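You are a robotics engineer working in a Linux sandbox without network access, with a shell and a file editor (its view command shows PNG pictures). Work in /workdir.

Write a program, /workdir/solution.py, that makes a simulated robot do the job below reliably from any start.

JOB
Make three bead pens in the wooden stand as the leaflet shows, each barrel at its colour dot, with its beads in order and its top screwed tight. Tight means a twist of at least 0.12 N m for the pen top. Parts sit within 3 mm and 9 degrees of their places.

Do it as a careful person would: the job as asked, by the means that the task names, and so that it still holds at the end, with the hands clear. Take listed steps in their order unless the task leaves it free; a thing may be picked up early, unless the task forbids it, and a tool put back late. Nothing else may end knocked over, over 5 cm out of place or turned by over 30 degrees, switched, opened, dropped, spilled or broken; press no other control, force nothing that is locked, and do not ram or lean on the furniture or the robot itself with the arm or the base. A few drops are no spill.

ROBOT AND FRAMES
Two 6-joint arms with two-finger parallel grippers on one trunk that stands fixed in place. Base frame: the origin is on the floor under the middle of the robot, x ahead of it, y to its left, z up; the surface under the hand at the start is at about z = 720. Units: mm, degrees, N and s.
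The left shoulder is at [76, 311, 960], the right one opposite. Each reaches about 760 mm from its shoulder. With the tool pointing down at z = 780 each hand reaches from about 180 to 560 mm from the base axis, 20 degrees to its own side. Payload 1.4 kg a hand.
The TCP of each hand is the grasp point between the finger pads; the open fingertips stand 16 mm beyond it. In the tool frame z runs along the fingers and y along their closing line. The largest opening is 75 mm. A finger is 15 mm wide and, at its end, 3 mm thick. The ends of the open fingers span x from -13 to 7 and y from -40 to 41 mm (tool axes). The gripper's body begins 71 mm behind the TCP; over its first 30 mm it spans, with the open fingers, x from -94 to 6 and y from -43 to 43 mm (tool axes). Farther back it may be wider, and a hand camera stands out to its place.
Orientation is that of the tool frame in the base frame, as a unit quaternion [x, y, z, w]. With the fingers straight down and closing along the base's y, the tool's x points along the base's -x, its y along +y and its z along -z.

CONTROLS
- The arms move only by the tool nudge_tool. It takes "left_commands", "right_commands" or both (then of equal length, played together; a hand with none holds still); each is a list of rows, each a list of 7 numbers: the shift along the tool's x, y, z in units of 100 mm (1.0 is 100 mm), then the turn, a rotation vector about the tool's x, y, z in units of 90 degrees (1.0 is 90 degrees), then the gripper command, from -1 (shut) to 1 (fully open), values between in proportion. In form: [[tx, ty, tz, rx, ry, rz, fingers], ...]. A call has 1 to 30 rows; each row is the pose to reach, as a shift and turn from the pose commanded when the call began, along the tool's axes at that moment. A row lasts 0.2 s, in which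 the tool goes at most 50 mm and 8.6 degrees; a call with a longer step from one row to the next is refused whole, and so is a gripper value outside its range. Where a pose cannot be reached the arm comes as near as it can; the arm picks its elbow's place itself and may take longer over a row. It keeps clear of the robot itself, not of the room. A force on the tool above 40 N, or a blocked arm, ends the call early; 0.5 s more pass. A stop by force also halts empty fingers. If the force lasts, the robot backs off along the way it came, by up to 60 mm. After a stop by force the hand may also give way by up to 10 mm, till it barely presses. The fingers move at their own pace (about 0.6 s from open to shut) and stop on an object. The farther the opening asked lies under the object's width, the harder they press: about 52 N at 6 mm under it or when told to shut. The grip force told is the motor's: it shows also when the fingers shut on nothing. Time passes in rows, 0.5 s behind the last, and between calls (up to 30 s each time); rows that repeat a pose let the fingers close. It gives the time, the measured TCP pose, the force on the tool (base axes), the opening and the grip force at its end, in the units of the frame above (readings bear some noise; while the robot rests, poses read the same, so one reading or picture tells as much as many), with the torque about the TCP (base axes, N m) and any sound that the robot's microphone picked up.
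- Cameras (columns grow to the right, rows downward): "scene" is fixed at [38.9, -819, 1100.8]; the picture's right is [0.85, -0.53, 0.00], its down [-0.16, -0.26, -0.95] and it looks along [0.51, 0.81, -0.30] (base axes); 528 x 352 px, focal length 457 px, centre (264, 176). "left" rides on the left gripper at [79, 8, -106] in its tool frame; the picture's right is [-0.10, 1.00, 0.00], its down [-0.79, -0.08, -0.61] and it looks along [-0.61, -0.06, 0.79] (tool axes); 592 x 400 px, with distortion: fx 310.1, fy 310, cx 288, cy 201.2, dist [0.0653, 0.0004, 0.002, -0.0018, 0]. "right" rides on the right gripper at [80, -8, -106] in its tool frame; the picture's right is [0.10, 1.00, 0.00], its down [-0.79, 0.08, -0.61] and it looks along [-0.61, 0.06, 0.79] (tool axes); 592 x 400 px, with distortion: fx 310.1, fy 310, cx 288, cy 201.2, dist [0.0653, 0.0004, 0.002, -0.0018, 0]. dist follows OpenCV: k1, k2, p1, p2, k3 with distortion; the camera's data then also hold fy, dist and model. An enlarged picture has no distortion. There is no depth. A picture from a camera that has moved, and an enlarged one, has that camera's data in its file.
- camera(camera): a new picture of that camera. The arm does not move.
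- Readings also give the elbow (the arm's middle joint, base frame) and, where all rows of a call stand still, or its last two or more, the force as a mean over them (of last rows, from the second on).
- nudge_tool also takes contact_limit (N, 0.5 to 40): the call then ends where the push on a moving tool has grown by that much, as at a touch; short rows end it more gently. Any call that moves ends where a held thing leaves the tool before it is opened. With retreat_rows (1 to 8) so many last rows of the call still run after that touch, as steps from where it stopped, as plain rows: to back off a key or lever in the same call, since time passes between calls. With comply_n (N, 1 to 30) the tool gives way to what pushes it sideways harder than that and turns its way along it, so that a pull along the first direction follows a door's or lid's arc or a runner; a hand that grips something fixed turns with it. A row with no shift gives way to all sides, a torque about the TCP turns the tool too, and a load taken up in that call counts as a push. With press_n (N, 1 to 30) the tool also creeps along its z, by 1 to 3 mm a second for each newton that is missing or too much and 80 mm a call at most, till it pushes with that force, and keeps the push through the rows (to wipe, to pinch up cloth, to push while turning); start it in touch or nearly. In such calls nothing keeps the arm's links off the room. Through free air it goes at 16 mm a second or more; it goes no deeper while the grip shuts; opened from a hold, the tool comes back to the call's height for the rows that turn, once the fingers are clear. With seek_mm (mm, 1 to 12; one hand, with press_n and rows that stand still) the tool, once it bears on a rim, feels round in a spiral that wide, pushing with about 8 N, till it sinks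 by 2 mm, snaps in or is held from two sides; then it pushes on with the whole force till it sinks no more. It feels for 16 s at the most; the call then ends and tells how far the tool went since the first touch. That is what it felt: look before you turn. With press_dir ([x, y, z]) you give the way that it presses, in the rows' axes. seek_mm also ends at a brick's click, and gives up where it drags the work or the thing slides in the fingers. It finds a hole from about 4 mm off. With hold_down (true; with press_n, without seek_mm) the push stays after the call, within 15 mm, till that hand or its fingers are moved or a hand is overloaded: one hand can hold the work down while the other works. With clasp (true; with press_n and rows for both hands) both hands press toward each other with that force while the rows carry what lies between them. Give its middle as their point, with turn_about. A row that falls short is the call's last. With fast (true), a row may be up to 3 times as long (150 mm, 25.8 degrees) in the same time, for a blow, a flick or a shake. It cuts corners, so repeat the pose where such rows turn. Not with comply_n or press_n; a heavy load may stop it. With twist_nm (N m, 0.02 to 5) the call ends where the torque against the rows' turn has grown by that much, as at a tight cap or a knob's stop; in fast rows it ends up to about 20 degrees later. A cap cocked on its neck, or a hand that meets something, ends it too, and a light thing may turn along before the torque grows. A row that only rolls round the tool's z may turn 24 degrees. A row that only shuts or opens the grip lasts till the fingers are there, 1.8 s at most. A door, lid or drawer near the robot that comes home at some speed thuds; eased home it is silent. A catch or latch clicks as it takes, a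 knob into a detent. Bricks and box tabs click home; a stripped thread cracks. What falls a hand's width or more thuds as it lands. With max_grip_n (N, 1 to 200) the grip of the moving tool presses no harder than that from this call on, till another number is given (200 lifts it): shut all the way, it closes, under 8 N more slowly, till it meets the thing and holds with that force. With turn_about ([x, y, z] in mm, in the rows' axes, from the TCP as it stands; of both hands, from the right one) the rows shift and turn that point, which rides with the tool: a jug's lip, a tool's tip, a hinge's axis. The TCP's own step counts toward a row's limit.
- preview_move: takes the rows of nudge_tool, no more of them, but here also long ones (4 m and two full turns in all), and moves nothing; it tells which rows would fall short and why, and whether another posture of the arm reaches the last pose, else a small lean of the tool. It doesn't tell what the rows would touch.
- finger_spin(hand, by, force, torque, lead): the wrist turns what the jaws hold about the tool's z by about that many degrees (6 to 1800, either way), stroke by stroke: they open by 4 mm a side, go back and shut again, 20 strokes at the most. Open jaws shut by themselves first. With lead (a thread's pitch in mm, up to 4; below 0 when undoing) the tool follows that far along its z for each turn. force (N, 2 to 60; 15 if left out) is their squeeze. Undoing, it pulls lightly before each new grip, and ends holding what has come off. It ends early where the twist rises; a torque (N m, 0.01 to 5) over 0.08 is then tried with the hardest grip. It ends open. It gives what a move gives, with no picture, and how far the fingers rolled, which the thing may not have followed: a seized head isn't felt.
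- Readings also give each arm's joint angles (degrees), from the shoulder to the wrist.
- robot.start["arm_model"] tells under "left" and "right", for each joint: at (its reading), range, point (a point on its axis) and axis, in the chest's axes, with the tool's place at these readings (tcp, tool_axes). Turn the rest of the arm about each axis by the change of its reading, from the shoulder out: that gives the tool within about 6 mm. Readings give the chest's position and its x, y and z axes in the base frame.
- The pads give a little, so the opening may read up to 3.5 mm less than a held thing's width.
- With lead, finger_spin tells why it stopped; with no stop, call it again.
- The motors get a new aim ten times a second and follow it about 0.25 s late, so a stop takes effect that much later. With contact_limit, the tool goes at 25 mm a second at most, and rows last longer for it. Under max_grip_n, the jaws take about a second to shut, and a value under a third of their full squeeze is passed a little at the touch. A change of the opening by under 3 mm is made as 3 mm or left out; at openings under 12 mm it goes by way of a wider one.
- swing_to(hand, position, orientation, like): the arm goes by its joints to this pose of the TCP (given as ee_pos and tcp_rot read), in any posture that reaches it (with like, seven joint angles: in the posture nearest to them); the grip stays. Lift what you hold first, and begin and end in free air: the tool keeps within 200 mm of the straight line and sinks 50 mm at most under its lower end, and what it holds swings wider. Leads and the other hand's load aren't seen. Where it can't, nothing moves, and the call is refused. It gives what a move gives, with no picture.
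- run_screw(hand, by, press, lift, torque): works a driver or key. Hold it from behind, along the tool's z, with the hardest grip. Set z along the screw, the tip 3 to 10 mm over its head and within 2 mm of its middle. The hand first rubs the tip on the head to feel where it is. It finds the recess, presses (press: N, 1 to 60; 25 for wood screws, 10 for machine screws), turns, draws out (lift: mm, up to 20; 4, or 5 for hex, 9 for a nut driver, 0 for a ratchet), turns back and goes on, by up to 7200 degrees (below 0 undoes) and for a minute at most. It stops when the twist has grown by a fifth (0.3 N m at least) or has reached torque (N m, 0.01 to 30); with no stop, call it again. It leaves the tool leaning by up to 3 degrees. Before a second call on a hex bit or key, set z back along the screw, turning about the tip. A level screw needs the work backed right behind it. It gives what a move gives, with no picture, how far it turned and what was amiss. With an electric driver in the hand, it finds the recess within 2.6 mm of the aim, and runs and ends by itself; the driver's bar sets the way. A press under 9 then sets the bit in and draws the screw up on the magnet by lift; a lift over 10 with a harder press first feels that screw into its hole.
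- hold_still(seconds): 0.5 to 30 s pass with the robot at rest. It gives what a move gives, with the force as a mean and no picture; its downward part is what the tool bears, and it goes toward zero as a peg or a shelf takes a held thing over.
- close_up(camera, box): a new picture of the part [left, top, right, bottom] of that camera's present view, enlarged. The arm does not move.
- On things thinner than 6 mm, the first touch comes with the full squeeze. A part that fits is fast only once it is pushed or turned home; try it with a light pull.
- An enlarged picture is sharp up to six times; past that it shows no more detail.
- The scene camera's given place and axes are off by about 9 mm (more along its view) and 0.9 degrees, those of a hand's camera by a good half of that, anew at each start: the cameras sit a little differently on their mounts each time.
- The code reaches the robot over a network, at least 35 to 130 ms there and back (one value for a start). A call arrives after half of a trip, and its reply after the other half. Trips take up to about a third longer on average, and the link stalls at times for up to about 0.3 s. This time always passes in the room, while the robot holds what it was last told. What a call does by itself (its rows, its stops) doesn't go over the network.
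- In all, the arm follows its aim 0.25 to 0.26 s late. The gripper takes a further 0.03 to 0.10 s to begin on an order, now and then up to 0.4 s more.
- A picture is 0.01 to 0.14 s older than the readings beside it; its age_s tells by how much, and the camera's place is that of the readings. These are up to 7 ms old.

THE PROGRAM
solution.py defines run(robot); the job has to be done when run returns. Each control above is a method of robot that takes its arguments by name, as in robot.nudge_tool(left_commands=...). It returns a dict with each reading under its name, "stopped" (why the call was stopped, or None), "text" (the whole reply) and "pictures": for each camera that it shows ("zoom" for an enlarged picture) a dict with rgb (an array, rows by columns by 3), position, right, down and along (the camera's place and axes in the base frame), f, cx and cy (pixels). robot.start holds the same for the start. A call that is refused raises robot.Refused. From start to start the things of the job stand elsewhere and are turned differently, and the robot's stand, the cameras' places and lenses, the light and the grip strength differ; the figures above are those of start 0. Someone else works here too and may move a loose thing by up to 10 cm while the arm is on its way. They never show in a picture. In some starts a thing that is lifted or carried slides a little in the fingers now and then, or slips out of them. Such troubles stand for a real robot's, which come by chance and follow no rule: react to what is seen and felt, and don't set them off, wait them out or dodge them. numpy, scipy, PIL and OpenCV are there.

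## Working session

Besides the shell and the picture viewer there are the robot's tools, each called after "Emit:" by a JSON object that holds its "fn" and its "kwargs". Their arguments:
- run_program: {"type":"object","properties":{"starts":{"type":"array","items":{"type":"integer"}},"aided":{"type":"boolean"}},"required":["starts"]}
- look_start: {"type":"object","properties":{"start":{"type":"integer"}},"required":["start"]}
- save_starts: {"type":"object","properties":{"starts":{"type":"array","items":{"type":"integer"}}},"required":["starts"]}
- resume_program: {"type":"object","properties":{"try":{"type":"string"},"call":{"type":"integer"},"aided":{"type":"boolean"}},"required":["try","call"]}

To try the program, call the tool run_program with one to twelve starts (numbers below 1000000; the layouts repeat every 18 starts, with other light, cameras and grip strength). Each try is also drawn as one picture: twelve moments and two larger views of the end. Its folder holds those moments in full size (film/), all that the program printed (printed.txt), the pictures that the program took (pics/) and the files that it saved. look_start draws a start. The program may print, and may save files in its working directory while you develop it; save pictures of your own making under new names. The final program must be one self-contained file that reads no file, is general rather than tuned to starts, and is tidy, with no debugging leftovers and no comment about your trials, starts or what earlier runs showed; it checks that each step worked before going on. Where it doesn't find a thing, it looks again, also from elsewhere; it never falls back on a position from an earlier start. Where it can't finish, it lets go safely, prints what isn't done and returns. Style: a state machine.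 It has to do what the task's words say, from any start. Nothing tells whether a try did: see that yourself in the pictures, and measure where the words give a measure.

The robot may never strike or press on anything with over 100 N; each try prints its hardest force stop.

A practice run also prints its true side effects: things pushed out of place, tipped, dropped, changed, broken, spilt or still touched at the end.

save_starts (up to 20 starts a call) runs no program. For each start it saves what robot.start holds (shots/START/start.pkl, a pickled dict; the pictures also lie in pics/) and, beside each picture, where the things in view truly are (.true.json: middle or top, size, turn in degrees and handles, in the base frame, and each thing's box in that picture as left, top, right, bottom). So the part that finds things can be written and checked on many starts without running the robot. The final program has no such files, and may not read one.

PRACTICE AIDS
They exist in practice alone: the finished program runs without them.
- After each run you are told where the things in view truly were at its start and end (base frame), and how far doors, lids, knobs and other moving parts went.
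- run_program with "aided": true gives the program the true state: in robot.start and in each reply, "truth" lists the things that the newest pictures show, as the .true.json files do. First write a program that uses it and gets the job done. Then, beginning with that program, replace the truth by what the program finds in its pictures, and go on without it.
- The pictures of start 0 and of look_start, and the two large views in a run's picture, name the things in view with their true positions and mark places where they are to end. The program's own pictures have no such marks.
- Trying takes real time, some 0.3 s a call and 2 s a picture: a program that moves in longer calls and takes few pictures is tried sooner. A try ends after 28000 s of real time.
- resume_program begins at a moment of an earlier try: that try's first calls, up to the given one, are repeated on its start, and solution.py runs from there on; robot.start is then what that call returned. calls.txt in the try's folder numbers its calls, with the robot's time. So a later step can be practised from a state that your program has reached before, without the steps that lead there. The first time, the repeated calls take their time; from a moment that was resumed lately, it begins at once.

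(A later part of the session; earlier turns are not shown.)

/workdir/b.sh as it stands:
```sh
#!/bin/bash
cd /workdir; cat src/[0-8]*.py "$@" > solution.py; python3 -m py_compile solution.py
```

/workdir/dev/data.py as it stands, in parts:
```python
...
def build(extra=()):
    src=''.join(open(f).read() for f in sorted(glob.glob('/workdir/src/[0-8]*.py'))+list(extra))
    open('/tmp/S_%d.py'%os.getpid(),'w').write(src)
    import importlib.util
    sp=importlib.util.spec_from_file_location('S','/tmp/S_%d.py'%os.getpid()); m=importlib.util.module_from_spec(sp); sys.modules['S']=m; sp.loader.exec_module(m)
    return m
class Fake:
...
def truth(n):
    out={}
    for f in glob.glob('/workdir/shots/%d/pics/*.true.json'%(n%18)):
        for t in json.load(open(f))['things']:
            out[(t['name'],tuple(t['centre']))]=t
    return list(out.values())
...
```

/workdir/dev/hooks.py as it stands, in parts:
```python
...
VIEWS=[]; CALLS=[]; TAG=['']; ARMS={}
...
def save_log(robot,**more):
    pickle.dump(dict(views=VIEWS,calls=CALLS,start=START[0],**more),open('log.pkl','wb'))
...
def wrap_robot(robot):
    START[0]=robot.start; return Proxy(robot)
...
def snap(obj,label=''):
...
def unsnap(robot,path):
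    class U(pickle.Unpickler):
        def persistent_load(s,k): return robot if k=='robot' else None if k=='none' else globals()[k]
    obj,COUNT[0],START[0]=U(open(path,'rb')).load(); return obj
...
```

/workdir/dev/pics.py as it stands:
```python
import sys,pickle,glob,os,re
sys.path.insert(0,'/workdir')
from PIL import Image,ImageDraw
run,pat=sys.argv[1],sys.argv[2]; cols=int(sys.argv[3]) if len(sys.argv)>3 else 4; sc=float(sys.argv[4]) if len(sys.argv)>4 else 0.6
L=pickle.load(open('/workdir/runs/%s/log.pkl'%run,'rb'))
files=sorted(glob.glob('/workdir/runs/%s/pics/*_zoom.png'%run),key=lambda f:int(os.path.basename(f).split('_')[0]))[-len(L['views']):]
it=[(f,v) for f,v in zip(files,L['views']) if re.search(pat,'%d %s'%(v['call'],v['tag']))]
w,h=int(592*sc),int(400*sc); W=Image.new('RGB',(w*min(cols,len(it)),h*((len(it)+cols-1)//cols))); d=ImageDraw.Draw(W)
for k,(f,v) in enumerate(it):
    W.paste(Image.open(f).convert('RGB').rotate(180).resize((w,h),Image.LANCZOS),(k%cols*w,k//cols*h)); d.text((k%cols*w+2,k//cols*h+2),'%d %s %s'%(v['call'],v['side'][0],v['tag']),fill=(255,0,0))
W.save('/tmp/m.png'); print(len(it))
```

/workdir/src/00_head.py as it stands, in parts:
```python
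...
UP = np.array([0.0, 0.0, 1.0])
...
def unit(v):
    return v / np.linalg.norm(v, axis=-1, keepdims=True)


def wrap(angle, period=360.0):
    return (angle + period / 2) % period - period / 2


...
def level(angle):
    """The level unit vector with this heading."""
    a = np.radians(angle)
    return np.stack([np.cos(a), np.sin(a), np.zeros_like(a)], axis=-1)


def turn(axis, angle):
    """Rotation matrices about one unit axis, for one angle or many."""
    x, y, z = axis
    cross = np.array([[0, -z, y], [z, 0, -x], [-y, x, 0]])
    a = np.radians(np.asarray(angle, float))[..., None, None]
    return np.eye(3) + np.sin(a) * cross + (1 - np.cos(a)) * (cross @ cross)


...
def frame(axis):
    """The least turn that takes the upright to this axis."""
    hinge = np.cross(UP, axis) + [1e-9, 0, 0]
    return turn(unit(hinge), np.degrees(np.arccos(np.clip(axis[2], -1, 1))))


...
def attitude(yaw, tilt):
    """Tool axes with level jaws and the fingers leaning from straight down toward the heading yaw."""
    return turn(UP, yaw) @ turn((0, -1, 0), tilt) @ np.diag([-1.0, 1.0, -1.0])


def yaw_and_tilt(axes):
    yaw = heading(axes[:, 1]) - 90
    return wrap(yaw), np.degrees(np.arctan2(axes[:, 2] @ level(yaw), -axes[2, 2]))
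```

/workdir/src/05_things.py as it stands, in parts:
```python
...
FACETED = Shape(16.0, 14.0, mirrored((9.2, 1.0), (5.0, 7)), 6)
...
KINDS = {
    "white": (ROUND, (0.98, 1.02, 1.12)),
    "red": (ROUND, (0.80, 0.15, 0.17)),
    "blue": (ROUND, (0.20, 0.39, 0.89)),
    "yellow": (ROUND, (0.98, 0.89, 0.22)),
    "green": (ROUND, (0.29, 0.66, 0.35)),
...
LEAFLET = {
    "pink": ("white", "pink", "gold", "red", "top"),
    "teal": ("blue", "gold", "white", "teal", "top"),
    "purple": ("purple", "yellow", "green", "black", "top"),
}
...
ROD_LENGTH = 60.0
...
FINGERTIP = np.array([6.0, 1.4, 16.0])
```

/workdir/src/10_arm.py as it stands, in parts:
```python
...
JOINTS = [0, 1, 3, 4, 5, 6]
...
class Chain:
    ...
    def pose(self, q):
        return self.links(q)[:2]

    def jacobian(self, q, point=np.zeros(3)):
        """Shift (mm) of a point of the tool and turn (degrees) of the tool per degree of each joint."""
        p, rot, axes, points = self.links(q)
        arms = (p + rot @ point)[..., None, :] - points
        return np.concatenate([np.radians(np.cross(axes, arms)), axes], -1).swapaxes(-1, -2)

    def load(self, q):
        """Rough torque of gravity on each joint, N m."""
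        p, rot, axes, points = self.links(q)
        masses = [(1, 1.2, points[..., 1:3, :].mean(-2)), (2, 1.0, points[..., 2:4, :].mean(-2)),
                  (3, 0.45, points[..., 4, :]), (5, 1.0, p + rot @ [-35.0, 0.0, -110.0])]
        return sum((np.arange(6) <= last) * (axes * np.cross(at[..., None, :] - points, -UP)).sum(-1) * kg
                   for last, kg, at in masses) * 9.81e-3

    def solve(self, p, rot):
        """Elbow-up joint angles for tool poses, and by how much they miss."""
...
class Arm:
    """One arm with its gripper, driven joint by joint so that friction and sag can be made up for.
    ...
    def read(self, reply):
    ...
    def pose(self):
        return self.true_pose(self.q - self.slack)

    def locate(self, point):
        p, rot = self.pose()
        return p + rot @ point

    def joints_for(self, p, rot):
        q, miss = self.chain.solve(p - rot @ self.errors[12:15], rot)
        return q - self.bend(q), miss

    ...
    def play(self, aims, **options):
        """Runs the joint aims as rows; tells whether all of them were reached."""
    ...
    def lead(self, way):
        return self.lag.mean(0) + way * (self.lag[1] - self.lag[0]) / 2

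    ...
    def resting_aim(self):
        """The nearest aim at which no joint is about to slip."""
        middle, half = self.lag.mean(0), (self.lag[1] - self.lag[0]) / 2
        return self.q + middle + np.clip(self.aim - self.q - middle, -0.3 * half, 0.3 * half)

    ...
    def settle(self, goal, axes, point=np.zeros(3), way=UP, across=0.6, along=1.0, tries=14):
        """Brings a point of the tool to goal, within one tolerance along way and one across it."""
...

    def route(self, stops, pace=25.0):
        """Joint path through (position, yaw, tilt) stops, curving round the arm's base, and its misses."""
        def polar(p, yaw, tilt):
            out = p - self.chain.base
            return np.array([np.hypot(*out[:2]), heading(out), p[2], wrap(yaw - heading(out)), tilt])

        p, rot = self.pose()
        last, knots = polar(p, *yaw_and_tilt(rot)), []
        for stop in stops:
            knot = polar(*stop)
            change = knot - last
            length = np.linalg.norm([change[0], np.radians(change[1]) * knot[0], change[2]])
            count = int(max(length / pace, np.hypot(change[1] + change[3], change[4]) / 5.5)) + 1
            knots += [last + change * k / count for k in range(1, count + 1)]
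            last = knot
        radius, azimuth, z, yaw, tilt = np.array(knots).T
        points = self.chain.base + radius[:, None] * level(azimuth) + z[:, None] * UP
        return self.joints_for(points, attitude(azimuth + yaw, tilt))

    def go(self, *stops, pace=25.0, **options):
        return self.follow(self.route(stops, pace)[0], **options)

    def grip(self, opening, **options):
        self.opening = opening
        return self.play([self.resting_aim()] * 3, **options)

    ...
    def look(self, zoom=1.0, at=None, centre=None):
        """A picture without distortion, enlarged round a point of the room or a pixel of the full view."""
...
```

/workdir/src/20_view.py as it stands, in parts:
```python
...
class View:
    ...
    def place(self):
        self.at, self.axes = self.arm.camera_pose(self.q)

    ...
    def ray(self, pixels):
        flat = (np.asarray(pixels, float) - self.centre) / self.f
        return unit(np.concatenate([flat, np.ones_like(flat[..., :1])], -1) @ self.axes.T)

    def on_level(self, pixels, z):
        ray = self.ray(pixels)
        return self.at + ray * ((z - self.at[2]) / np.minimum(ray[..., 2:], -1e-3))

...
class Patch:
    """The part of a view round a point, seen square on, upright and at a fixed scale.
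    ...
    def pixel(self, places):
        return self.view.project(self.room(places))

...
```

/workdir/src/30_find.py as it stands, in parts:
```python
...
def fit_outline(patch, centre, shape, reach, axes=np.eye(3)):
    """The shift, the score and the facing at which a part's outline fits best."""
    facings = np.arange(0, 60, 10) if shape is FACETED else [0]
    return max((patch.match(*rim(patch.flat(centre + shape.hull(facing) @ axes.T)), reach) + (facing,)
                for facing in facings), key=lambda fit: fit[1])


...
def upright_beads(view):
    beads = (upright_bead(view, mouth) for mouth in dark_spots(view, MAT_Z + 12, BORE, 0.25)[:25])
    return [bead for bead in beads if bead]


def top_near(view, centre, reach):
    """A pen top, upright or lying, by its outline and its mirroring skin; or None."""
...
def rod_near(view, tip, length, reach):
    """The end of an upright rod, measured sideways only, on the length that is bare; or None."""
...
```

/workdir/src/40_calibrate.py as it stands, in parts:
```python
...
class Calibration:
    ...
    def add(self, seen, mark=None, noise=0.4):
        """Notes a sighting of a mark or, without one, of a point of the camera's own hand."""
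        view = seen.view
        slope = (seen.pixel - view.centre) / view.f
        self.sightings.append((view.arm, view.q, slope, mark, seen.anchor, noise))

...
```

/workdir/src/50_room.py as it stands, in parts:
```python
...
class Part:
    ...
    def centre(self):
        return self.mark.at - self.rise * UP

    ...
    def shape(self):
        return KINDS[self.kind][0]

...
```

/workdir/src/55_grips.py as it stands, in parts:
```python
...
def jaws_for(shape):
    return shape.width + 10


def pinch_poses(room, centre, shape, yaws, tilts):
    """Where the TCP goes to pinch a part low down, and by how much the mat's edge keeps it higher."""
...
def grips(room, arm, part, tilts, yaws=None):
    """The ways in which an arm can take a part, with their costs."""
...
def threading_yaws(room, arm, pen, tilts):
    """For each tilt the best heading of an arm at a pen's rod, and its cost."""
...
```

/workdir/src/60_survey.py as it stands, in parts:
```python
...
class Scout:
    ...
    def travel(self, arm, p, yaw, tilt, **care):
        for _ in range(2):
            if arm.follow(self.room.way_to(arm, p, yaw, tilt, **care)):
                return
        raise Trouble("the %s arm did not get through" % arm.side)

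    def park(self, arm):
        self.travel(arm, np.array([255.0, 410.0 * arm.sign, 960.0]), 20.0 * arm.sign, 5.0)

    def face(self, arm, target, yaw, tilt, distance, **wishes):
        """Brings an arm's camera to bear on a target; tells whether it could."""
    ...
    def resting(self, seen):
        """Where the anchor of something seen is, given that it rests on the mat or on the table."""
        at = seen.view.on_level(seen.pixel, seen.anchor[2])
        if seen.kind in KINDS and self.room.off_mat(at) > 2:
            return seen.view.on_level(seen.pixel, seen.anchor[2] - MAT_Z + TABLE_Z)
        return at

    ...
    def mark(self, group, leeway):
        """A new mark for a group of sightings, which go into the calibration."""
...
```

View /tmp/m.png

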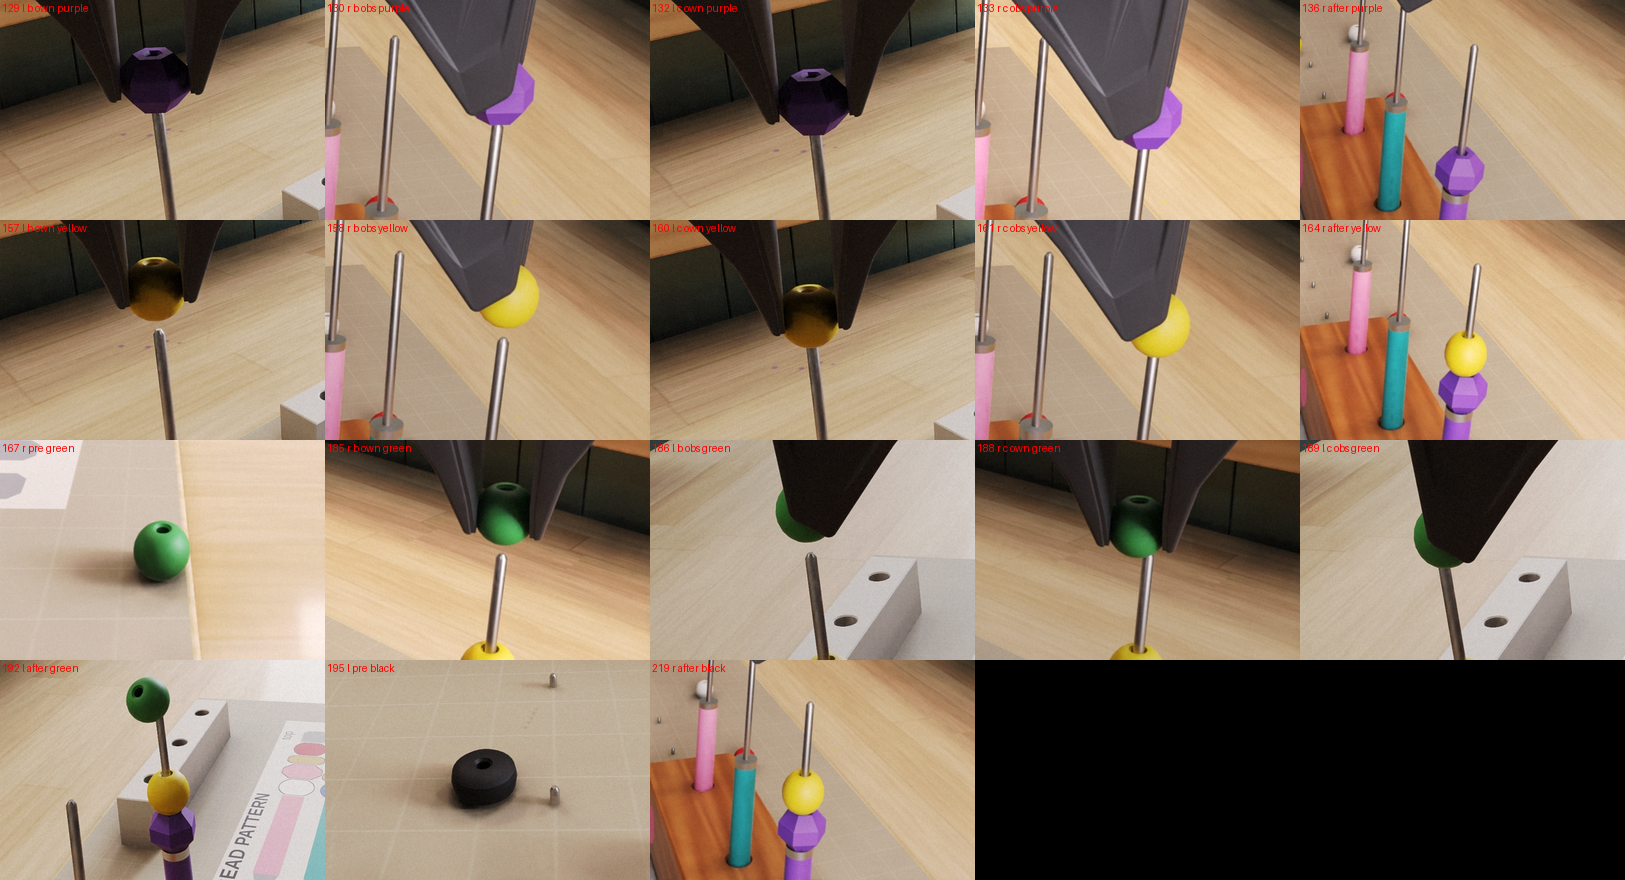

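```bash
cd /workdir; cat > dev/jl.py <<'EOF'
import sys,pickle,numpy as np
np.set_printoptions(precision=2,suppress=True,linewidth=200,sign=' ',floatmode='fixed')
L=pickle.load(open('/workdir/runs/%s/log.pkl'%sys.argv[1],'rb'))
a,b=int(sys.argv[2]),int(sys.argv[3]); last={}
for c in L['calls']:
    if 'p' not in c: continue
    l=last.get(c['side']); last[c['side']]=c
    if a<=c['n']<=b and l:
        print(c['n'],c['side'][0],c['rows'],c['stack'].replace('play<','')[:12],'dq',c['q']-l['q'],'aim-q',c['aim']-c['q'],'dp',(c['p']-l['p']).round(1))
EOF
python3 dev/jl.py 017_start15 174 188;python3 dev/jl.py 017_start0 150 162; python3 dev/jl.py 017_start0 178 190
```

```text
174 r 3 grip<pick<ru dq [ 0.10 -0.01 -0.01 -0.00  0.09  0.09] aim-q [ 0.05  0.13 -0.45 -0.01 -0.28  0.01] dp [ 0.10 -0.20  0.00]
175 r 5 follow<go<pi dq [ 0.01 -2.11 -0.01  1.92  0.24 -0.02] aim-q [ 0.23 -1.35 -0.44  0.64  0.85  0.01] dp [ 0.10 -0.70 10.70]
176 r 5 follow<go<pi dq [ 0.04 -6.31 -1.74  7.20 -0.13 -0.00] aim-q [ 0.19 -1.23 -0.61  0.69  0.21  0.01] dp [ 5.10 -0.70 38.80]
177 r 20 follow<trave dq [ 36.91  24.41 -74.34  50.07   0.09  -0.39] aim-q [ 0.15  1.71 -1.75  1.22  0.91  0.43] dp [  92.00  339.90  124.30]
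178 r 7 follow<go<th dq [-0.12  0.12  4.41 -4.15  0.01  0.50] aim-q [-0.19  1.61  0.03 -0.55  0.12  0.56] dp [ -0.80  -0.10 -20.70]
179 l 25 follow<trave dq [ 44.96  37.08 -35.28 -32.57 -33.54 -29.17] aim-q [ 0.18  1.07 -1.23 -0.47 -0.98 -0.81] dp [ 276.50 -322.10   -5.40]
182 r 6 trim<settle< dq [ 0.04  0.18  0.19 -1.07  1.80  0.02] aim-q [ 0.01  0.58 -0.47 -0.13  0.48  0.29] dp [ 5.20 -2.90 -1.00]
183 r 3 trim<settle< dq [ 0.09  0.25 -0.05  0.09 -0.00  0.07] aim-q [-0.03  0.42 -0.42 -0.05  0.23  0.21] dp [-0.40 -0.00 -2.50]
184 r 3 trim<settle< dq [ 0.02 -0.09  0.18 -0.12 -0.00  0.01] aim-q [ 0.04  0.57 -0.61  0.15  0.23  0.21] dp [-0.30  0.00 -0.60]
187 r 9 follow<go<th dq [-0.41 -0.04  1.67 -2.55 -1.99 -0.40] aim-q [-0.37  2.16 -0.20  0.26 -0.73 -0.77] dp [ 0.80  5.00 -5.40]
150 l 9 follow<go<th dq [ 0.39 -1.06  4.29 -5.91  2.21 -0.01] aim-q [ 0.32 -0.57  1.11  0.68  0.37  0.48] dp [ 6.80 -1.90 -5.10]
153 l 3 grip<thread< dq [-0.15 -0.02  0.51  0.01  0.02 -0.08] aim-q [ 0.15 -0.13 -0.09  0.29  0.12  0.13] dp [-1.40  1.40 -3.20]
154 l 5 follow<go<th dq [-0.09 -3.04  1.55  4.97 -0.53 -0.40] aim-q [-0.10 -1.47 -0.20  0.60 -0.83 -0.54] dp [-15.60  13.70  10.70]
156 l 23 follow<trave dq [-71.80 -55.67  57.87  31.75  -0.94  -8.67] aim-q [-0.09 -0.98  0.38  1.00  0.66 -0.20] dp [-234.60  514.50   62.50]
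157 r 17 follow<trave dq [-24.31  20.33   9.62 -24.72  34.01  37.01] aim-q [-0.40  1.22 -1.10 -0.73  0.39  0.74] dp [ -11.30 -233.50 -161.40]
159 r 6 follow<go<pi dq [-0.23  7.38  2.48 -8.59 -0.22  0.09] aim-q [-0.38  1.20  0.40 -1.00 -0.11 -0.03] dp [ -7.10   1.30 -46.10]
160 r 5 follow<go<pi dq [ 0.05  1.42 -1.12 -1.61  0.02 -0.09] aim-q [-0.09  1.04 -0.56 -0.73 -0.13 -0.47] dp [ 8.60 -3.20 -2.70]
161 r 6 trim<settle< dq [ 0.01  0.07  0.02  0.92  0.58 -0.01] aim-q [-0.06  0.37 -0.41  0.34  0.30  0.05] dp [-3.80  0.00 -1.70]
162 r 3 trim<settle< dq [ 0.01  0.44  0.00 -0.01  0.23  0.02] aim-q [-0.05 -0.01 -0.30  0.15 -0.09  0.03] dp [-1.70 -0.00 -2.90]
180 r 3 grip<thread< dq [-0.07 -0.08  0.51 -0.10 -0.03 -0.00] aim-q [ 0.02  0.17  0.09  0.17  0.12  0.27] dp [-2.10 -0.90 -2.70]
181 r 5 follow<go<th dq [-0.20 -3.78 -0.32  5.47 -0.08 -0.09] aim-q [-0.03 -1.22 -1.44  1.27 -0.17 -0.50] dp [-14.80  -6.00  23.30]
183 r 16 follow<trave dq [-49.90 -32.37  23.28  34.75  -0.79  -7.90] aim-q [-0.84 -0.39  0.31  0.78  0.43 -0.99] dp [-237.90 -280.30   52.00]
184 l 14 follow<trave dq [-21.30  -5.39  50.82 -45.11  29.96  31.40] aim-q [-0.16  0.74  1.02 -1.23  0.83  0.75] dp [ -16.80  249.80 -171.70]
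186 l 6 follow<go<pi dq [ 0.17  7.90  1.27 -9.60  0.11 -0.00] aim-q [ 0.17  1.02  0.95 -1.47  0.85  0.87] dp [  0.70   0.20 -39.00]
187 l 4 follow<go<pi dq [ 0.01  1.40  0.00 -1.71 -0.07  0.00] aim-q [-0.05  1.00  0.12 -1.45  0.12  0.87] dp [ 1.20 -0.20 -5.90]
188 l 3 trim<settle< dq [ 0.09  0.69  0.01 -0.78 -0.01  0.10] aim-q [-0.14 -0.25  0.11 -0.01  0.13  0.09] dp [ 0.20 -0.10 -3.10]
189 l 3 trim<settle< dq [-0.08 -0.09  0.01  0.20 -0.01  0.02] aim-q [-0.06 -0.38  0.10 -0.09  0.13  0.08] dp [-0.60  0.10 -0.30]
190 l 3 trim<settle< dq [-0.05 -0.18 -0.04  0.19  0.01 -0.02] aim-q [-0.00 -0.34  0.14 -0.19  0.11  0.09] dp [-0.00  0.00  0.90]
```

```bash
cd /workdir; sed -n 1,40p dev/t_motion.py; python3 - <<'EOF'
import pickle
L=pickle.load(open('/workdir/runs/017_start0/log.pkl','rb'))
print(L['start']['text'][:1500]); print(L['start'].keys())
EOF
```

```text
import pickle,time
np.set_printoptions(precision=2,suppress=True,linewidth=160)
def run(robot):
    rng=np.random.default_rng(0); out=[]
    A={h:Arm(robot,h) for h in ('left','right')}
    A['left'].go((np.array([300,350,950.]),0,10)); 
    a=A['right']; q=a.q.copy(); a.resync(); print(a.reply['text'][-200:],a.q-q)
    n=[0]; play=a.play
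    def counted(*k,**kw):
        n[0]+=1; q0=a.q.copy(); r=play(*k,**kw); out.append((np.array(k[0]),q0,a.q.copy(),a.lag.copy(),a.kick.copy())); return r
    a.play=counted
    for k in range(9):
        p=np.array([rng.uniform(380,520),rng.uniform(-200,0),rng.uniform(890,920)]); yaw=heading(p-a.chain.base)+rng.uniform(-15,15); t=rng.uniform(25,40)
        a.go((np.array([350,-350,930.]),0,20),(p+[0,0,30],yaw,t)); e0=a.pose()[0]-p-[0,0,30]
        a.go((p,yaw,t),pace=6); e1=a.pose()[0]-p
        s=[]
        for i in range(4):
            n[0]=0; ok=a.settle(p,attitude(yaw,t),across=.5,along=1.); s.append(n[0] if ok else -n[0]); p=p+rng.uniform(-2,2,3)
        print(e0,e1,s)
    print(a.lag,a.kick)
    pickle.dump(out,open('log.pkl','wb'))
time_s: 0.0
left_ee_pos: [256.6, 467.4, 995.7]
left_tcp_rot: [-0.006, 1.0, 0.001, 0.001]
left_force: [0.2, 0.2, -0.9]
left_ft_torque: [-0.01, 0.03, 0.01]
left_grip_width: 74.9
left_grip_force: 0.1
left_joint angles: [-34.8, 4.6, 0.0, 96.2, 79.1, 90.1, -34.2]
left_elbow: [94.0, 323.2, 1222.9]
right_ee_pos: [303.7, -134.4, 955.4]
right_tcp_rot: [-0.006, 1.0, 0.004, -0.002]
right_force: [0.1, 0.2, 0.9]
right_ft_torque: [0.01, 0.0, 0.01]
right_grip_width: 74.9
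right_grip_force: 0.1
right_joint angles: [29.7, 13.3, 0.0, 95.4, 71.3, 89.5, 29.1]
right_elbow: [130.0, -259.9, 1217.2]
chest position: [-0.1, 0.1, 959.9]
chest axes: [[1.0, 0.0004, 0.0], [-0.0004, 1.0, 0.0], [0.0, 0.0, 1.0]]
dict_keys(['stopped', 'text', 'time_s', 'left_ee_pos', 'left_tcp_rot', 'left_force', 'left_ft_torque', 'left_grip_width', 'left_grip_force', 'left_joint angles', 'left_elbow', 'right_ee_pos', 'right_tcp_rot', 'right_force', 'right_ft_torque', 'right_grip_width', 'right_grip_force', 'right_joint angles', 'right_elbow', 'chest position', 'chest axes', 'pictures', 'arm_model'])
```

```bash
cd /workdir; cat > /tmp/k.py <<'EOF'
import sys; sys.path.insert(0,'/workdir/dev')
from data import *
S=build(); np.set_printoptions(precision=3,suppress=True,linewidth=160)
for run in ('017_start0','017_start15','016_start3'):
  L=pickle.load(open('/workdir/runs/%s/log.pkl'%run,'rb'))
  for side in ('left','right'):
    a=S.Arm(Fake(L['start']),side); X=[];Y=[]
    for c in L['calls']:
        if c.get('side')==side and c['name']=='nudge_tool':
            J=a.chain.jacobian(c['q']); J[:3]=np.degrees(J[:3])/1000
            Y.append(-J.T@np.r_[c['force'],c['torque']]); X.append(c['aim']-c['q'])
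    X=np.array(X);Y=np.array(Y)
    if len(X)<25: continue
    r=[np.polyfit(X[:,j],Y[:,j],1) for j in range(6)]
    print(run,side,len(X),'K',np.array(r)[:,0],'off',np.array(r)[:,1],'res',np.array([np.std(Y[:,j]-np.polyval(r[j],X[:,j])) for j in range(6)]))
print(a.chain.points,a.chain.tcp)
EOF
python3 /tmp/k.py
cat > /tmp/pins.py <<'EOF'
import sys; sys.path.insert(0,'/workdir/dev')
from data import *
for n in range(18):
    T=truth(n); st=[t for t in T if 'stand' in t['name']]
    b=[t for t in T if 'barrel' in t['name']]
    if not b: continue
    o=np.mean([t['centre'] for t in b],0)-[80,-270,0] if len(b)==3 else None
    if o is None: continue
    print(n,o[:2],[tuple((np.array(t['centre'])-o)[:2].astype(int).tolist()) for t in T if ('bead' in t['name'] or 'top' in t['name']) and t['yaw']==-90],[tuple((np.array(t['centre'])-o)[:2].astype(int).tolist()) for t in T if 'top' in t['name']])
EOF
python3 /tmp/pins.py
```

```text
017_start0 left 47 K [0.64  0.11  1.029 0.092 0.055 0.091] off [ 0.021 -0.004 -0.051 -0.052  0.017 -0.011] res [0.328 0.65  0.621 0.674 0.105 0.051]
017_start0 right 89 K [ 0.321  0.389  0.811 -0.102  0.041  0.084] off [-0.042 -0.09  -0.081 -0.16   0.015 -0.009] res [0.253 0.597 0.53  0.48  0.094 0.041]
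017_start15 left 70 K [-0.2    0.185  0.849  0.152  0.047  0.081] off [-0.012  0.094  0.131  0.053  0.004 -0.009] res [0.283 0.656 0.729 0.674 0.096 0.043]
017_start15 right 73 K [-0.016  0.366  0.877  0.009  0.02   0.078] off [-0.003 -0.125 -0.038 -0.199  0.003 -0.007] res [0.306 0.63  0.567 0.554 0.108 0.059]
016_start3 right 45 K [ 0.244  0.563  0.965 -0.022  0.023  0.06 ] off [-0.035  0.028  0.04   0.002  0.008 -0.004] res [0.185 0.532 0.359 0.364 0.092 0.034]
[[  60.1 -300.   919.1]
 [  75.  -286.6  960. ]
 [ 116.3 -249.6 1218.1]
 [ 303.   -82.6 1247.7]
 [ 332.3  -56.3 1173.6]
 [ 303.   -82.8 1138.4]] [ 259.2  -83.9 1007.3]
0 [515. -50.] [(-50, 245), (-110, 300), (10, 245)] [(-80, 50)]
1 [415. -50.] [(-50, 245), (-50, 190), (-50, 300)] [(-91, 35), (-151, -6)]
2 [415. -50.] [(-50, 245), (-50, 190), (-110, 245)] [(-167, 128), (-114, 27)]
3 [365. -50.] [(-110, 190), (-110, 245), (-50, 300)] [(-90, 89), (-151, 8), (-72, -121)]
4 [415.  50.] [(-50, 245), (-110, 190)] [(-149, 125)]
5 [415.   0.] [(-115, -260)] [(-168, 125)]
6 [415.  50.] [] [(-90, 70)]
7 [415.   0.] [(-50, 245), (-50, 190)] [(-148, 91), (-157, 23), (-111, -106)]
8 [415. 100.] [(-110, 245)] [(-119, 91)]
9 [515. 100.] [] [(-169, 47)]
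10 [515. 100.] [(-50, 245), (-110, 190), (-50, 190)] [(-122, 93)]
11 [365.  50.] [(-50, 245), (-110, 245)] [(-76, 77), (-138, 58), (-89, -44)]
12 [515.   0.] [(-50, 300)] [(-173, 124)]
13 [365. 100.] [(-50, 245), (-50, 190), (10, 245)] [(-167, 86), (-73, 49)]
14 [465. -50.] [(-110, 245)] [(-147, 96)]
15 [565.  50.] [(-110, 190), (-110, 245)] [(-144, 36)]
16 [ 515. -100.] [(-50, 245), (-50, 190), (-50, 300)] [(-170, 27)]
17 [465.  50.] [(-110, 245), (-50, 300)] [(-171, 31)]
```

```bash
cd /workdir; python3 - <<'EOF'
t=open('src/10_arm.py').read()
t=t.replace('''    def route(self, stops, pace=25.0):''','''    def arc(self, point, q=None):
        """How a point of the tool moves when the shoulder alone lowers it by 1 mm."""
        way = self.chain.jacobian(self.q if q is None else q, point)[:3, 1]
        return way / -way[2]

    def dip(self, depth, point, pace=2.5, again=False):
        """Lowers a point of the tool by the shoulder alone, so that no other joint slips; tells how far it went."""
        shoulder, height = np.arange(6) == 1, self.locate(point)[2]
        step = shoulder * depth / -self.chain.jacobian(self.q, point)[2, 1]
        edge = self.aim if again else np.where(shoulder, self.q + self.lead(np.sign(step)), self.resting_aim())
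        shares = np.linspace(0, 1, int(abs(depth) / pace) + 2)[1:]
        self.play([edge + share * step for share in np.r_[shares, 1.0]])
        return height - self.locate(point)[2]

    def route(self, stops, pace=25.0):''')
open('src/10_arm.py','w').write(t)
EOF
cat > dev/t_bead.py <<'EOF'
TIP=FINGERTIP*[1,0,1]
def facing_of(view,part):
    patch=Patch(view,part.centre)
    return fit_outline(patch,part.centre,part.shape,2.0)[2]
def hover(arm,goal,rot,point,height,across,along=2.5):
    q=arm.joints_for(goal-rot@point,rot)[0]; arc=arm.arc(point,q)
    gate=goal-height*arc
    if np.linalg.norm(arm.locate(point)-gate)>8: arm.go((gate-rot@point,*yaw_and_tilt(rot)),pace=6)
    return arm.settle(gate,rot,point,way=unit(arc),across=across,along=along)
def touch_down(arm,floor):
    z=arm.locate(TIP)[2]; m=[arm.dip(z-floor,TIP)]
    for _ in range(5):
        m.append(arm.dip(3.0,TIP,again=True))
        if m[-1]<1.2: break
    return np.array(m)
def pick(s,robot,part,pen,tilts=(10,15,20,25,30,35,40)):
    room=s.room
    def plan():
        best=None
        for arm in s.arms:
            ty=threading_yaws(room,arm,pen,tilts)
            for g in grips(room,arm,part,tilts):
                c=g.cost+ty[g.tilt][1]+((g.tilt-20)/15)**2
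                if np.isfinite(c) and (best is None or c<best[0]): best=(c,g,ty[g.tilt][0])
        return best
    for attempt in range(2):
        best=plan()
        if best is None: print('no plan',part.kind); return None
        c,g,yaw2=best; arm=g.arm
        s.park(room.other(arm))
        arm.opening=jaws_for(part.shape)
        s.travel(arm,g.p+45*UP,g.yaw,g.tilt)
        TAG[0]='pre '+part.kind; v=arm.look(3.5,at=part.centre)
        if part.kind=='top': seen=top_near(v,part.centre,6)
        else: seen=min((b for b in upright_beads(v) if b.kind==part.kind),key=lambda b:np.linalg.norm(b.anchor-part.mark.at),default=None)
        print(part.kind,arm.side,g.yaw.round(),g.tilt,'seen',seen and s.resting(seen)-part.mark.at)
        if seen: s.calibration.add(seen,part.mark,0.15); s.calibration.solve(2); v.place()
        if part.shape is not FACETED: break
        part.facing=facing_of(v,part)
        if abs(wrap(g.yaw-part.facing-30,60))<12: break
    p=pinch_poses(room,part.centre,part.shape,np.array([g.yaw]),np.array([g.tilt]))[0][0]
    floor=part.centre[2]-part.shape.height/2
    goal=p+g.rot@TIP; goal[2]=floor
    arm.go((p+20*UP,g.yaw,g.tilt),pace=12)
    t=arm.reply['time_s']; ok=hover(arm,goal,g.rot,TIP,6,1.2)
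    m=touch_down(arm,floor); dz=arm.locate(TIP)[2]-floor
    TAG[0]='low '+part.kind; v=arm.look(4,at=part.centre)
    c=part.centre+dz*UP; patch=Patch(v,c,detail=6.); shift,score,_=fit_outline(patch,c,part.shape,4)
    c2=v.on_level(patch.pixel(shift),c[2])
    P,R=arm.pose(); hold=R.T@(c2-P); up=R.T@UP
    VIEWS[-1].update(hold=hold,up=up,kind=part.kind)
    arm.grip(0,max_grip_n=20); P2,R2=arm.pose(); print('   low',ok,'%.0fs'%(arm.reply['time_s']-t),m,'dz %.1f'%dz,'off',turn(UP,-g.yaw)@(c2-c),'%.2f'%score,'hold',hold,'w',arm.width,arm.squeeze)
    room.parts.remove(part)
    arm.go((P2+10*UP,g.yaw,g.tilt),pace=4); arm.go((P2+45*UP,g.yaw,g.tilt),pace=12)
    if arm.width<8: return None
    return arm,hold*[1,0,1],up,yaw2,g.tilt
def crossing(rays):
    A=sum(np.eye(3)-np.outer(d,d) for o,d in rays); b=sum((np.eye(3)-np.outer(d,d))@o for o,d in rays)
    return np.linalg.solve(A,b)
def measure(s,part,pen,arm,hold,up,tag):
    other=s.room.other(arm); p,R=arm.pose(); c=p+R@hold
    bare=ROD_LENGTH-sum(KINDS[k][0].height for k in LEAFLET[pen.colour][:pen.layers])
    rods=[];beads=[];sc=[]
    for a,zoom in ((arm,3.5),(other,6)):
        TAG[0]=tag+(' own ' if a is arm else ' obs ')+part.kind; v=a.look(zoom,at=pen.tip)
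        VIEWS[-1].update(hold=hold,up=up,tip=pen.tip,p=p,R=R,bare=bare,kind=part.kind,jaws=arm.width)
        r=rod_near(v,pen.tip,min(bare-4,35),7)
        patch=Patch(v,c,detail=6.); shift,score,_=fit_outline(patch,c,part.shape,5,frame(R@up))
        beads.append((v.at,v.ray(patch.pixel(shift)))); sc+=[r.score if r else 0,score]
        if r: rods.append(np.r_[patch.right,patch.right@(v.at+v.ray(r.pixel)*np.linalg.norm(pen.tip-v.at))])
    bead=crossing(beads)
    tip=np.r_[np.linalg.solve(np.array(rods)[:,:2],np.array(rods)[:,3]),pen.tip[2]] if len(rods)==2 else pen.tip
    print('   ',tag,'tip',(tip-pen.tip)[:2],'bead',R.T@(bead-c),'rel',bead-tip,np.array(sc))
    return tip,R.T@(bead-p),bead-tip
def thread(s,robot,part,pen,arm,hold,up,yaw,tilt,release=True):
    room=s.room; other=room.other(arm); h=part.shape.height/2
    rot=attitude(yaw,tilt); goal=pen.tip+(h+8)*UP
    s.travel(arm,goal+20*UP-rot@hold,yaw,tilt,load=[np.r_[hold,9]])
    arm.go((goal-rot@hold,yaw,tilt),pace=5)
    okf=s.face(other,pen.tip,yaw+95*arm.sign,48,260,ignore=[pen])
    for attempt in range(3):
        tip,hold,rel=measure(s,part,pen,arm,hold,up,'a')
        t=arm.reply['time_s']; ok=hover(arm,tip+(h-0.5)*UP,rot,hold,4.5,0.5,1.5); print('   over',ok,'%.0fs'%(arm.reply['time_s']-t),'w',arm.width)
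        if not release: return tip,hold
        p0=arm.locate(hold); m=arm.dip(p0[2]-tip[2]+3,hold,pace=2); print('   down',arm.locate(hold)-p0,arm.force)
        _,_,rel=measure(s,part,pen,arm,hold,up,'c')
        if np.hypot(*rel[:2])<1.3 and rel[2]<h-3: break
        arm.dip(rel[2]-h-8,hold)
    arm.grip(30); p,R=arm.pose()
    arm.go((p+25*UP-15*level(yaw),yaw,tilt),pace=10); pen.layers+=1
    TAG[0]='after '+part.kind; other.look(4,at=pen.tip-30*UP)
EOF
cat > dev/r1.py <<'EOF'
def run(robot):
    robot=wrap_robot(robot); s=None
    n={0:'017_start0',15:'017_start15'}[0 if robot.start['time_s']<0 else 0]
    for n in ('017_start0','017_start15'):
        L=pickle.load(open('/workdir/runs/%s/log.pkl'%n,'rb'))
        if abs(L['calls'][99]['t']-robot.start['time_s'])<0.3 if L['calls'][99].get('t') else False: print(n)
    print(robot.start['time_s'],robot.start.keys())
EOF
tail -3 runs/017_start0/calls.txt | cut -c1-200; sed -n 97,102p runs/017_start0/calls.txt | cut -c1-150
```

```text
210 320.2 s nudge_tool
211 321.9 s nudge_tool
212 322.1 s close_up
97 136.0 s nudge_tool
98 137.4 s nudge_tool
99 139.2 s nudge_tool
100 139.3 s close_up
101 140.7 s nudge_tool
102 146.2 s nudge_tool
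```

```bash
cd /workdir; cat >> dev/hooks.py <<'EOF'
def resume(robot):
    import glob
    for f in sorted(glob.glob('/workdir/runs/*/snap_*.pkl'),key=os.path.getmtime)[::-1][:60]:
        try: obj=unsnap(robot,f)
        except Exception as e: continue
        if all(np.abs(np.array(robot.start[a.side+'_joint angles'])[JOINTS]-a.q).max()<0.6 for a in obj.arms) and abs(max(a.reply['time_s'] for a in obj.arms)-robot.start['time_s'])<3:
            print('resumed',f); return obj
    raise SystemExit('no snapshot')
EOF
cat > dev/r1.py <<'EOF'
def run(robot):
    robot=wrap_robot(robot); s=resume(robot)
    try:
        for pen in s.room.pens[:0:-1]:
          for kind in LEAFLET[pen.colour][:4]:
            part=next((p for p in s.room.parts if p.kind==kind),None)
            if part is None: print('no',kind); continue
            r=pick(s,robot,part,pen)
            if r: thread(s,robot,part,pen,*r)
          snap(s,'beads')
    finally:
        save_log(robot)
EOF
./b.sh dev/hooks.py dev/t_bead.py dev/r1.py
```

```text
(no output)
```

Emit:
{"fn": "resume_program", "kwargs": {"try": "017_start0", "call": 99}}

```text
start 0: the program ran to its end; ended at 507 s after 238 calls; force stops 0; side effects: none; picture: runs/018_start0/film.png
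truly, at the start (base frame, mm): pen barrel middle [595.0, -370.0, 796.0], turned -90.0 degrees; round bead middle [465.0, 195.0, 733.0], turned -90.0 degrees; faceted bead middle [428.0, -328.0, 733.0], turned 148.0 degrees; flat bead middle [405.0, 250.0, 730.0], turned -90.0 degrees; round bead middle [540.0, 159.0, 733.0], turned -65.0 degrees; pen barrel middle [595.0, -270.0, 796.0], turned -90.0 degrees; round bead middle [375.0, -276.0, 733.0], turned -122.0 degrees; flat bead middle [427.0, 107.0, 730.0], turned 34.0 degrees; round bead middle [575.0, 245.0, 733.0], turned -3.0 degrees; faceted bead middle [488.0, 84.0, 733.0], turned -115.0 degrees; pen barrel middle [595.0, -320.0, 796.0], turned -90.0 degrees; faceted bead middle [434.0, 198.0, 733.0], turned -176.0 degrees; round bead middle [525.0, 195.0, 733.0], turned -90.0 degrees; round bead middle [442.0, -445.0, 733.0], turned -83.0 degrees; flat bead middle [473.0, 233.0, 730.0], turned 78.0 degrees; pen top middle [435.0, 0.0, 733.0], turned 177.0 degrees
truly, at the end (base frame, mm): pen barrel middle [515.0, 20.0, 802.0], turned -73.0 degrees; round bead middle [515.0, -50.0, 845.0], turned -109.0 degrees; faceted bead middle [428.0, -328.0, 733.0], turned 148.0 degrees; flat bead middle [405.0, 250.0, 730.0], turned -90.0 degrees; round bead middle [540.0, 159.0, 733.0], turned -65.0 degrees; pen barrel middle [515.0, -50.0, 802.0], turned -43.0 degrees; round bead middle [516.0, -50.0, 823.0], turned -101.0 degrees; flat bead middle [515.0, -50.0, 834.0], turned 13.0 degrees; round bead middle [575.0, 245.0, 733.0], turned -3.0 degrees; faceted bead middle [515.0, -49.0, 859.0], turned -63.0 degrees; pen barrel middle [517.0, -121.0, 802.0], turned -67.0 degrees; faceted bead middle [442.0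, 275.0, 733.0], turned -178.0 degrees; round bead middle [518.0, -121.0, 823.0], turned -120.0 degrees; round bead middle [519.0, -121.0, 837.0], turned -42.0 degrees; flat bead middle [519.0, -122.0, 848.0], turned 20.0 degrees; pen top middle [435.0, 0.0, 733.0], turned 177.0 degrees
07  0.02 -1.02] rel [-1.76 -0.18 17.77] [0.83 0.82 1.01 0.32]
   over True 12s w 14.8
   down [ -2.5   -1.4  -15.04] [-4.2 -2.5 -0.5]
    c tip [-0.69 -0.66] bead [ 0.04 -0.03  0.16] rel [ 0.03  0.2  -4.09] [0.74 0.77 0.78 0.3 ]
gold right 48.0 20 seen [-2.06 -1.21 -0.24]
   low True 9s [4.47 4.08 0.04] dz -1.3 off [1.66 0.41 0.  ] 0.63 hold [-0.68  0.04 14.1 ] w 16.3 13.2
    a tip [2.31 0.49] bead [ 1.46 -0.17  0.32] rel [-4.11 -2.93 11.5 ] [0.86 0.63 1.1  0.4 ]
   over True 9s w 16.3
   down [ -2.4   -1.34 -14.05] [-3.1 -2.8 -0.2]
    c tip [ 0.89 -0.2 ] bead [-0.38  0.19 -0.16] rel [ 0.19  0.05 -4.42] [0.74 0.63 0.94 0.36]
white left -15.0 30 seen [ 1.17 -0.36  0.03]
   low True 7s [6.19 1.6  0.26] dz -1.5 off [1.03 0.01 0.  ] 0.73 hold [-0.32  0.78 11.49] w 14.1 17.1
    a tip [ 1.3  -0.98] bead [-0.02 -0.27  1.58] rel [ 0.32  1.34 16.9 ] [0.96 0.71 1.23 0.37]
   over True 7s w 14.1
   down [ -1.16   0.81 -12.19] [-1.7  2.   0.5]
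    c tip [ 1.2  -0.76] bead [ 1.68  0.03 -1.83] rel [-2.24  1.16  0.35] [0.82 0.69 1.12 0.3 ]
    a tip [ 1.16 -0.71] bead [ 0.07 -0.08  0.7 ] rel [ 0.73 -1.32  4.83] [0.92 0.66 1.17 0.33]
   over True 3s w 14.1
   down [-1.05  0.82 -7.5 ] [-2.7  1.2  1.8]
    c tip [ 1.51 -1.48] bead [ 1.95 -0.16 -2.07] rel [-3.    2.58  4.32] [0.93 0.72 1.14 0.32]
    a tip [ 0.68 -0.74] bead [ 0.33 -0.2   0.24] rel [ 1.52 -1.1   8.26] [1.   0.75 1.19 0.39]
   over True 2s w 14.1
   down [ -0.97   0.75 -11.  ] [-4.9  3.1 -1.7]
    c tip [ 0.58 -0.04] bead [-0.1   0.04 -0.24] rel [ 0.11 -0.58  0.77] [0.87 0.73 1.15 0.31]
teal left 279.0 30 seen [ 1.75  0.62 -0.2 ]
   low True 8s [4.68 2.66 0.11] dz -1.6 off [0.21 0.78 0.  ] 0.55 hold [ 0.14  0.63 11.26] w 15.2 20.2
    a tip [ 0.74 -2.12] bead [ 1.78 -0.68  0.71] rel [-1.12  0.51 15.82] [1.04 0.67 1.18 0.39]
   over True 12s w 15.2
   down [ -1.53   1.2  -13.07] [-3.3  2.5  0.7]
    c tip [0. 0.] bead [ 0.39 -0.44  0.1 ] rel [-0.63 -1.53 -2.43] [0.93 0.65 0.   0.36]
    a tip [ 0.88 -1.66] bead [ 0.12 -0.41  0.79] rel [-0.12 -0.92  5.38] [1.09 0.65 1.14 0.37]
   over True 6s w 15.2
   down [ -1.44   1.27 -10.8 ] [-0.1 -0.6  1.6]
    c tip [ 1.61 -0.47] bead [ 0.09 -0.05 -0.09] rel [-1.99 -0.06  0.45] [1.   0.66 0.81 0.37]
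    a tip [ 0.1  -1.42] bead [ 0.08 -0.25  0.74] rel [ 0.64 -0.14  5.39] [1.04 0.65 1.14 0.37]
   over True 8s w 15.2
   down [-0.86  0.67 -7.61] [-2.5  1.4  0.5]
    c tip [ 0.57 -1.39] bead [ 0.64 -0.12 -0.47] rel [-1.34  0.65  3.77] [1.08 0.64 1.13 0.38]
snap 338 beads
```

```bash
cd /workdir; head -22 runs/018_start0/printed.txt; python3 dev/pics.py 018_start0 ' ((low|pre) (pu|bla|tea)|[c] o.. (pu|wh|te|bla))' 6 0.48
```

```text
resumed /workdir/runs/017_start0/snap_100.pkl
purple right 39.0 35 seen None
   low True 8s [8.18 0.3 ] dz -2.3 off [10.02  4.58  0.  ] 0.24 hold [-8.29  4.63 17.17] w 4.6 0.1
yellow left -13.0 40 seen [ 0.69 -1.07  0.13]
   low True 9s [7.55 0.23] dz -2.0 off [ 1.21 -0.61  0.  ] 0.75 hold [-0.31 -0.92 12.09] w 14.4 19.0
    a tip [ 3.89 -3.56] bead [ 0.3  -0.09  1.07] rel [-3.85  2.63 14.05] [0.93 0.68 1.15 0.44]
   over True 8s w 14.4
   down [ -1.06   0.89 -10.11] [-3.4  1.7  0. ]
    c tip [ 3.56 -3.37] bead [-0.11  0.04 -0.23] rel [-0.19  0.13  1.7 ] [0.89 0.66 1.09 0.41]
green right -21.0 20 seen [-0.28 -0.51 -0.  ]
   low True 7s [6.74 2.37 0.78] dz -2.9 off [2.45 0.57 0.  ] 0.76 hold [-3.46  0.91 11.84] w 14.1 17.8
    a tip [6.6  0.95] bead [0.52 0.15 0.23] rel [-6.93 -0.3  14.65] [0.79 0.75 1.13 0.43]
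   over True 11s w 14.1
   down [ -2.29  -0.92 -14.8 ] [-2.9 -0.9 -0.1]
    c tip [ 4.93 -0.12] bead [ 0.06 -0.1  -0.42] rel [-0.21  0.28 -4.23] [0.72 0.75 0.72 0.41]
black left -9.0 40 seen [ 1.07 -0.43 -0.06]
   low True 8s [3.22 3.71 0.6 ] dz -2.4 off [1.09 0.1  0.  ] 0.64 hold [ 0.89  0.31 14.95] w 16.3 18.1
    a tip [ 5.07 -2.29] bead [-1.89 -0.96  4.57] rel [-1.04 -1.82 13.42] [0.94 0.6  1.15 0.47]
   over True 9s w 15.2
   down [-0.83  0.77 -8.54] [-1.   0.2  0.7]
    c tip [ 4.88 -2.35] bead [-0.23  0.7  -0.67] rel [-0.08  0.67 -0.13] [0.94 0.62 1.11 0.48]
snap 192 beads
20
```

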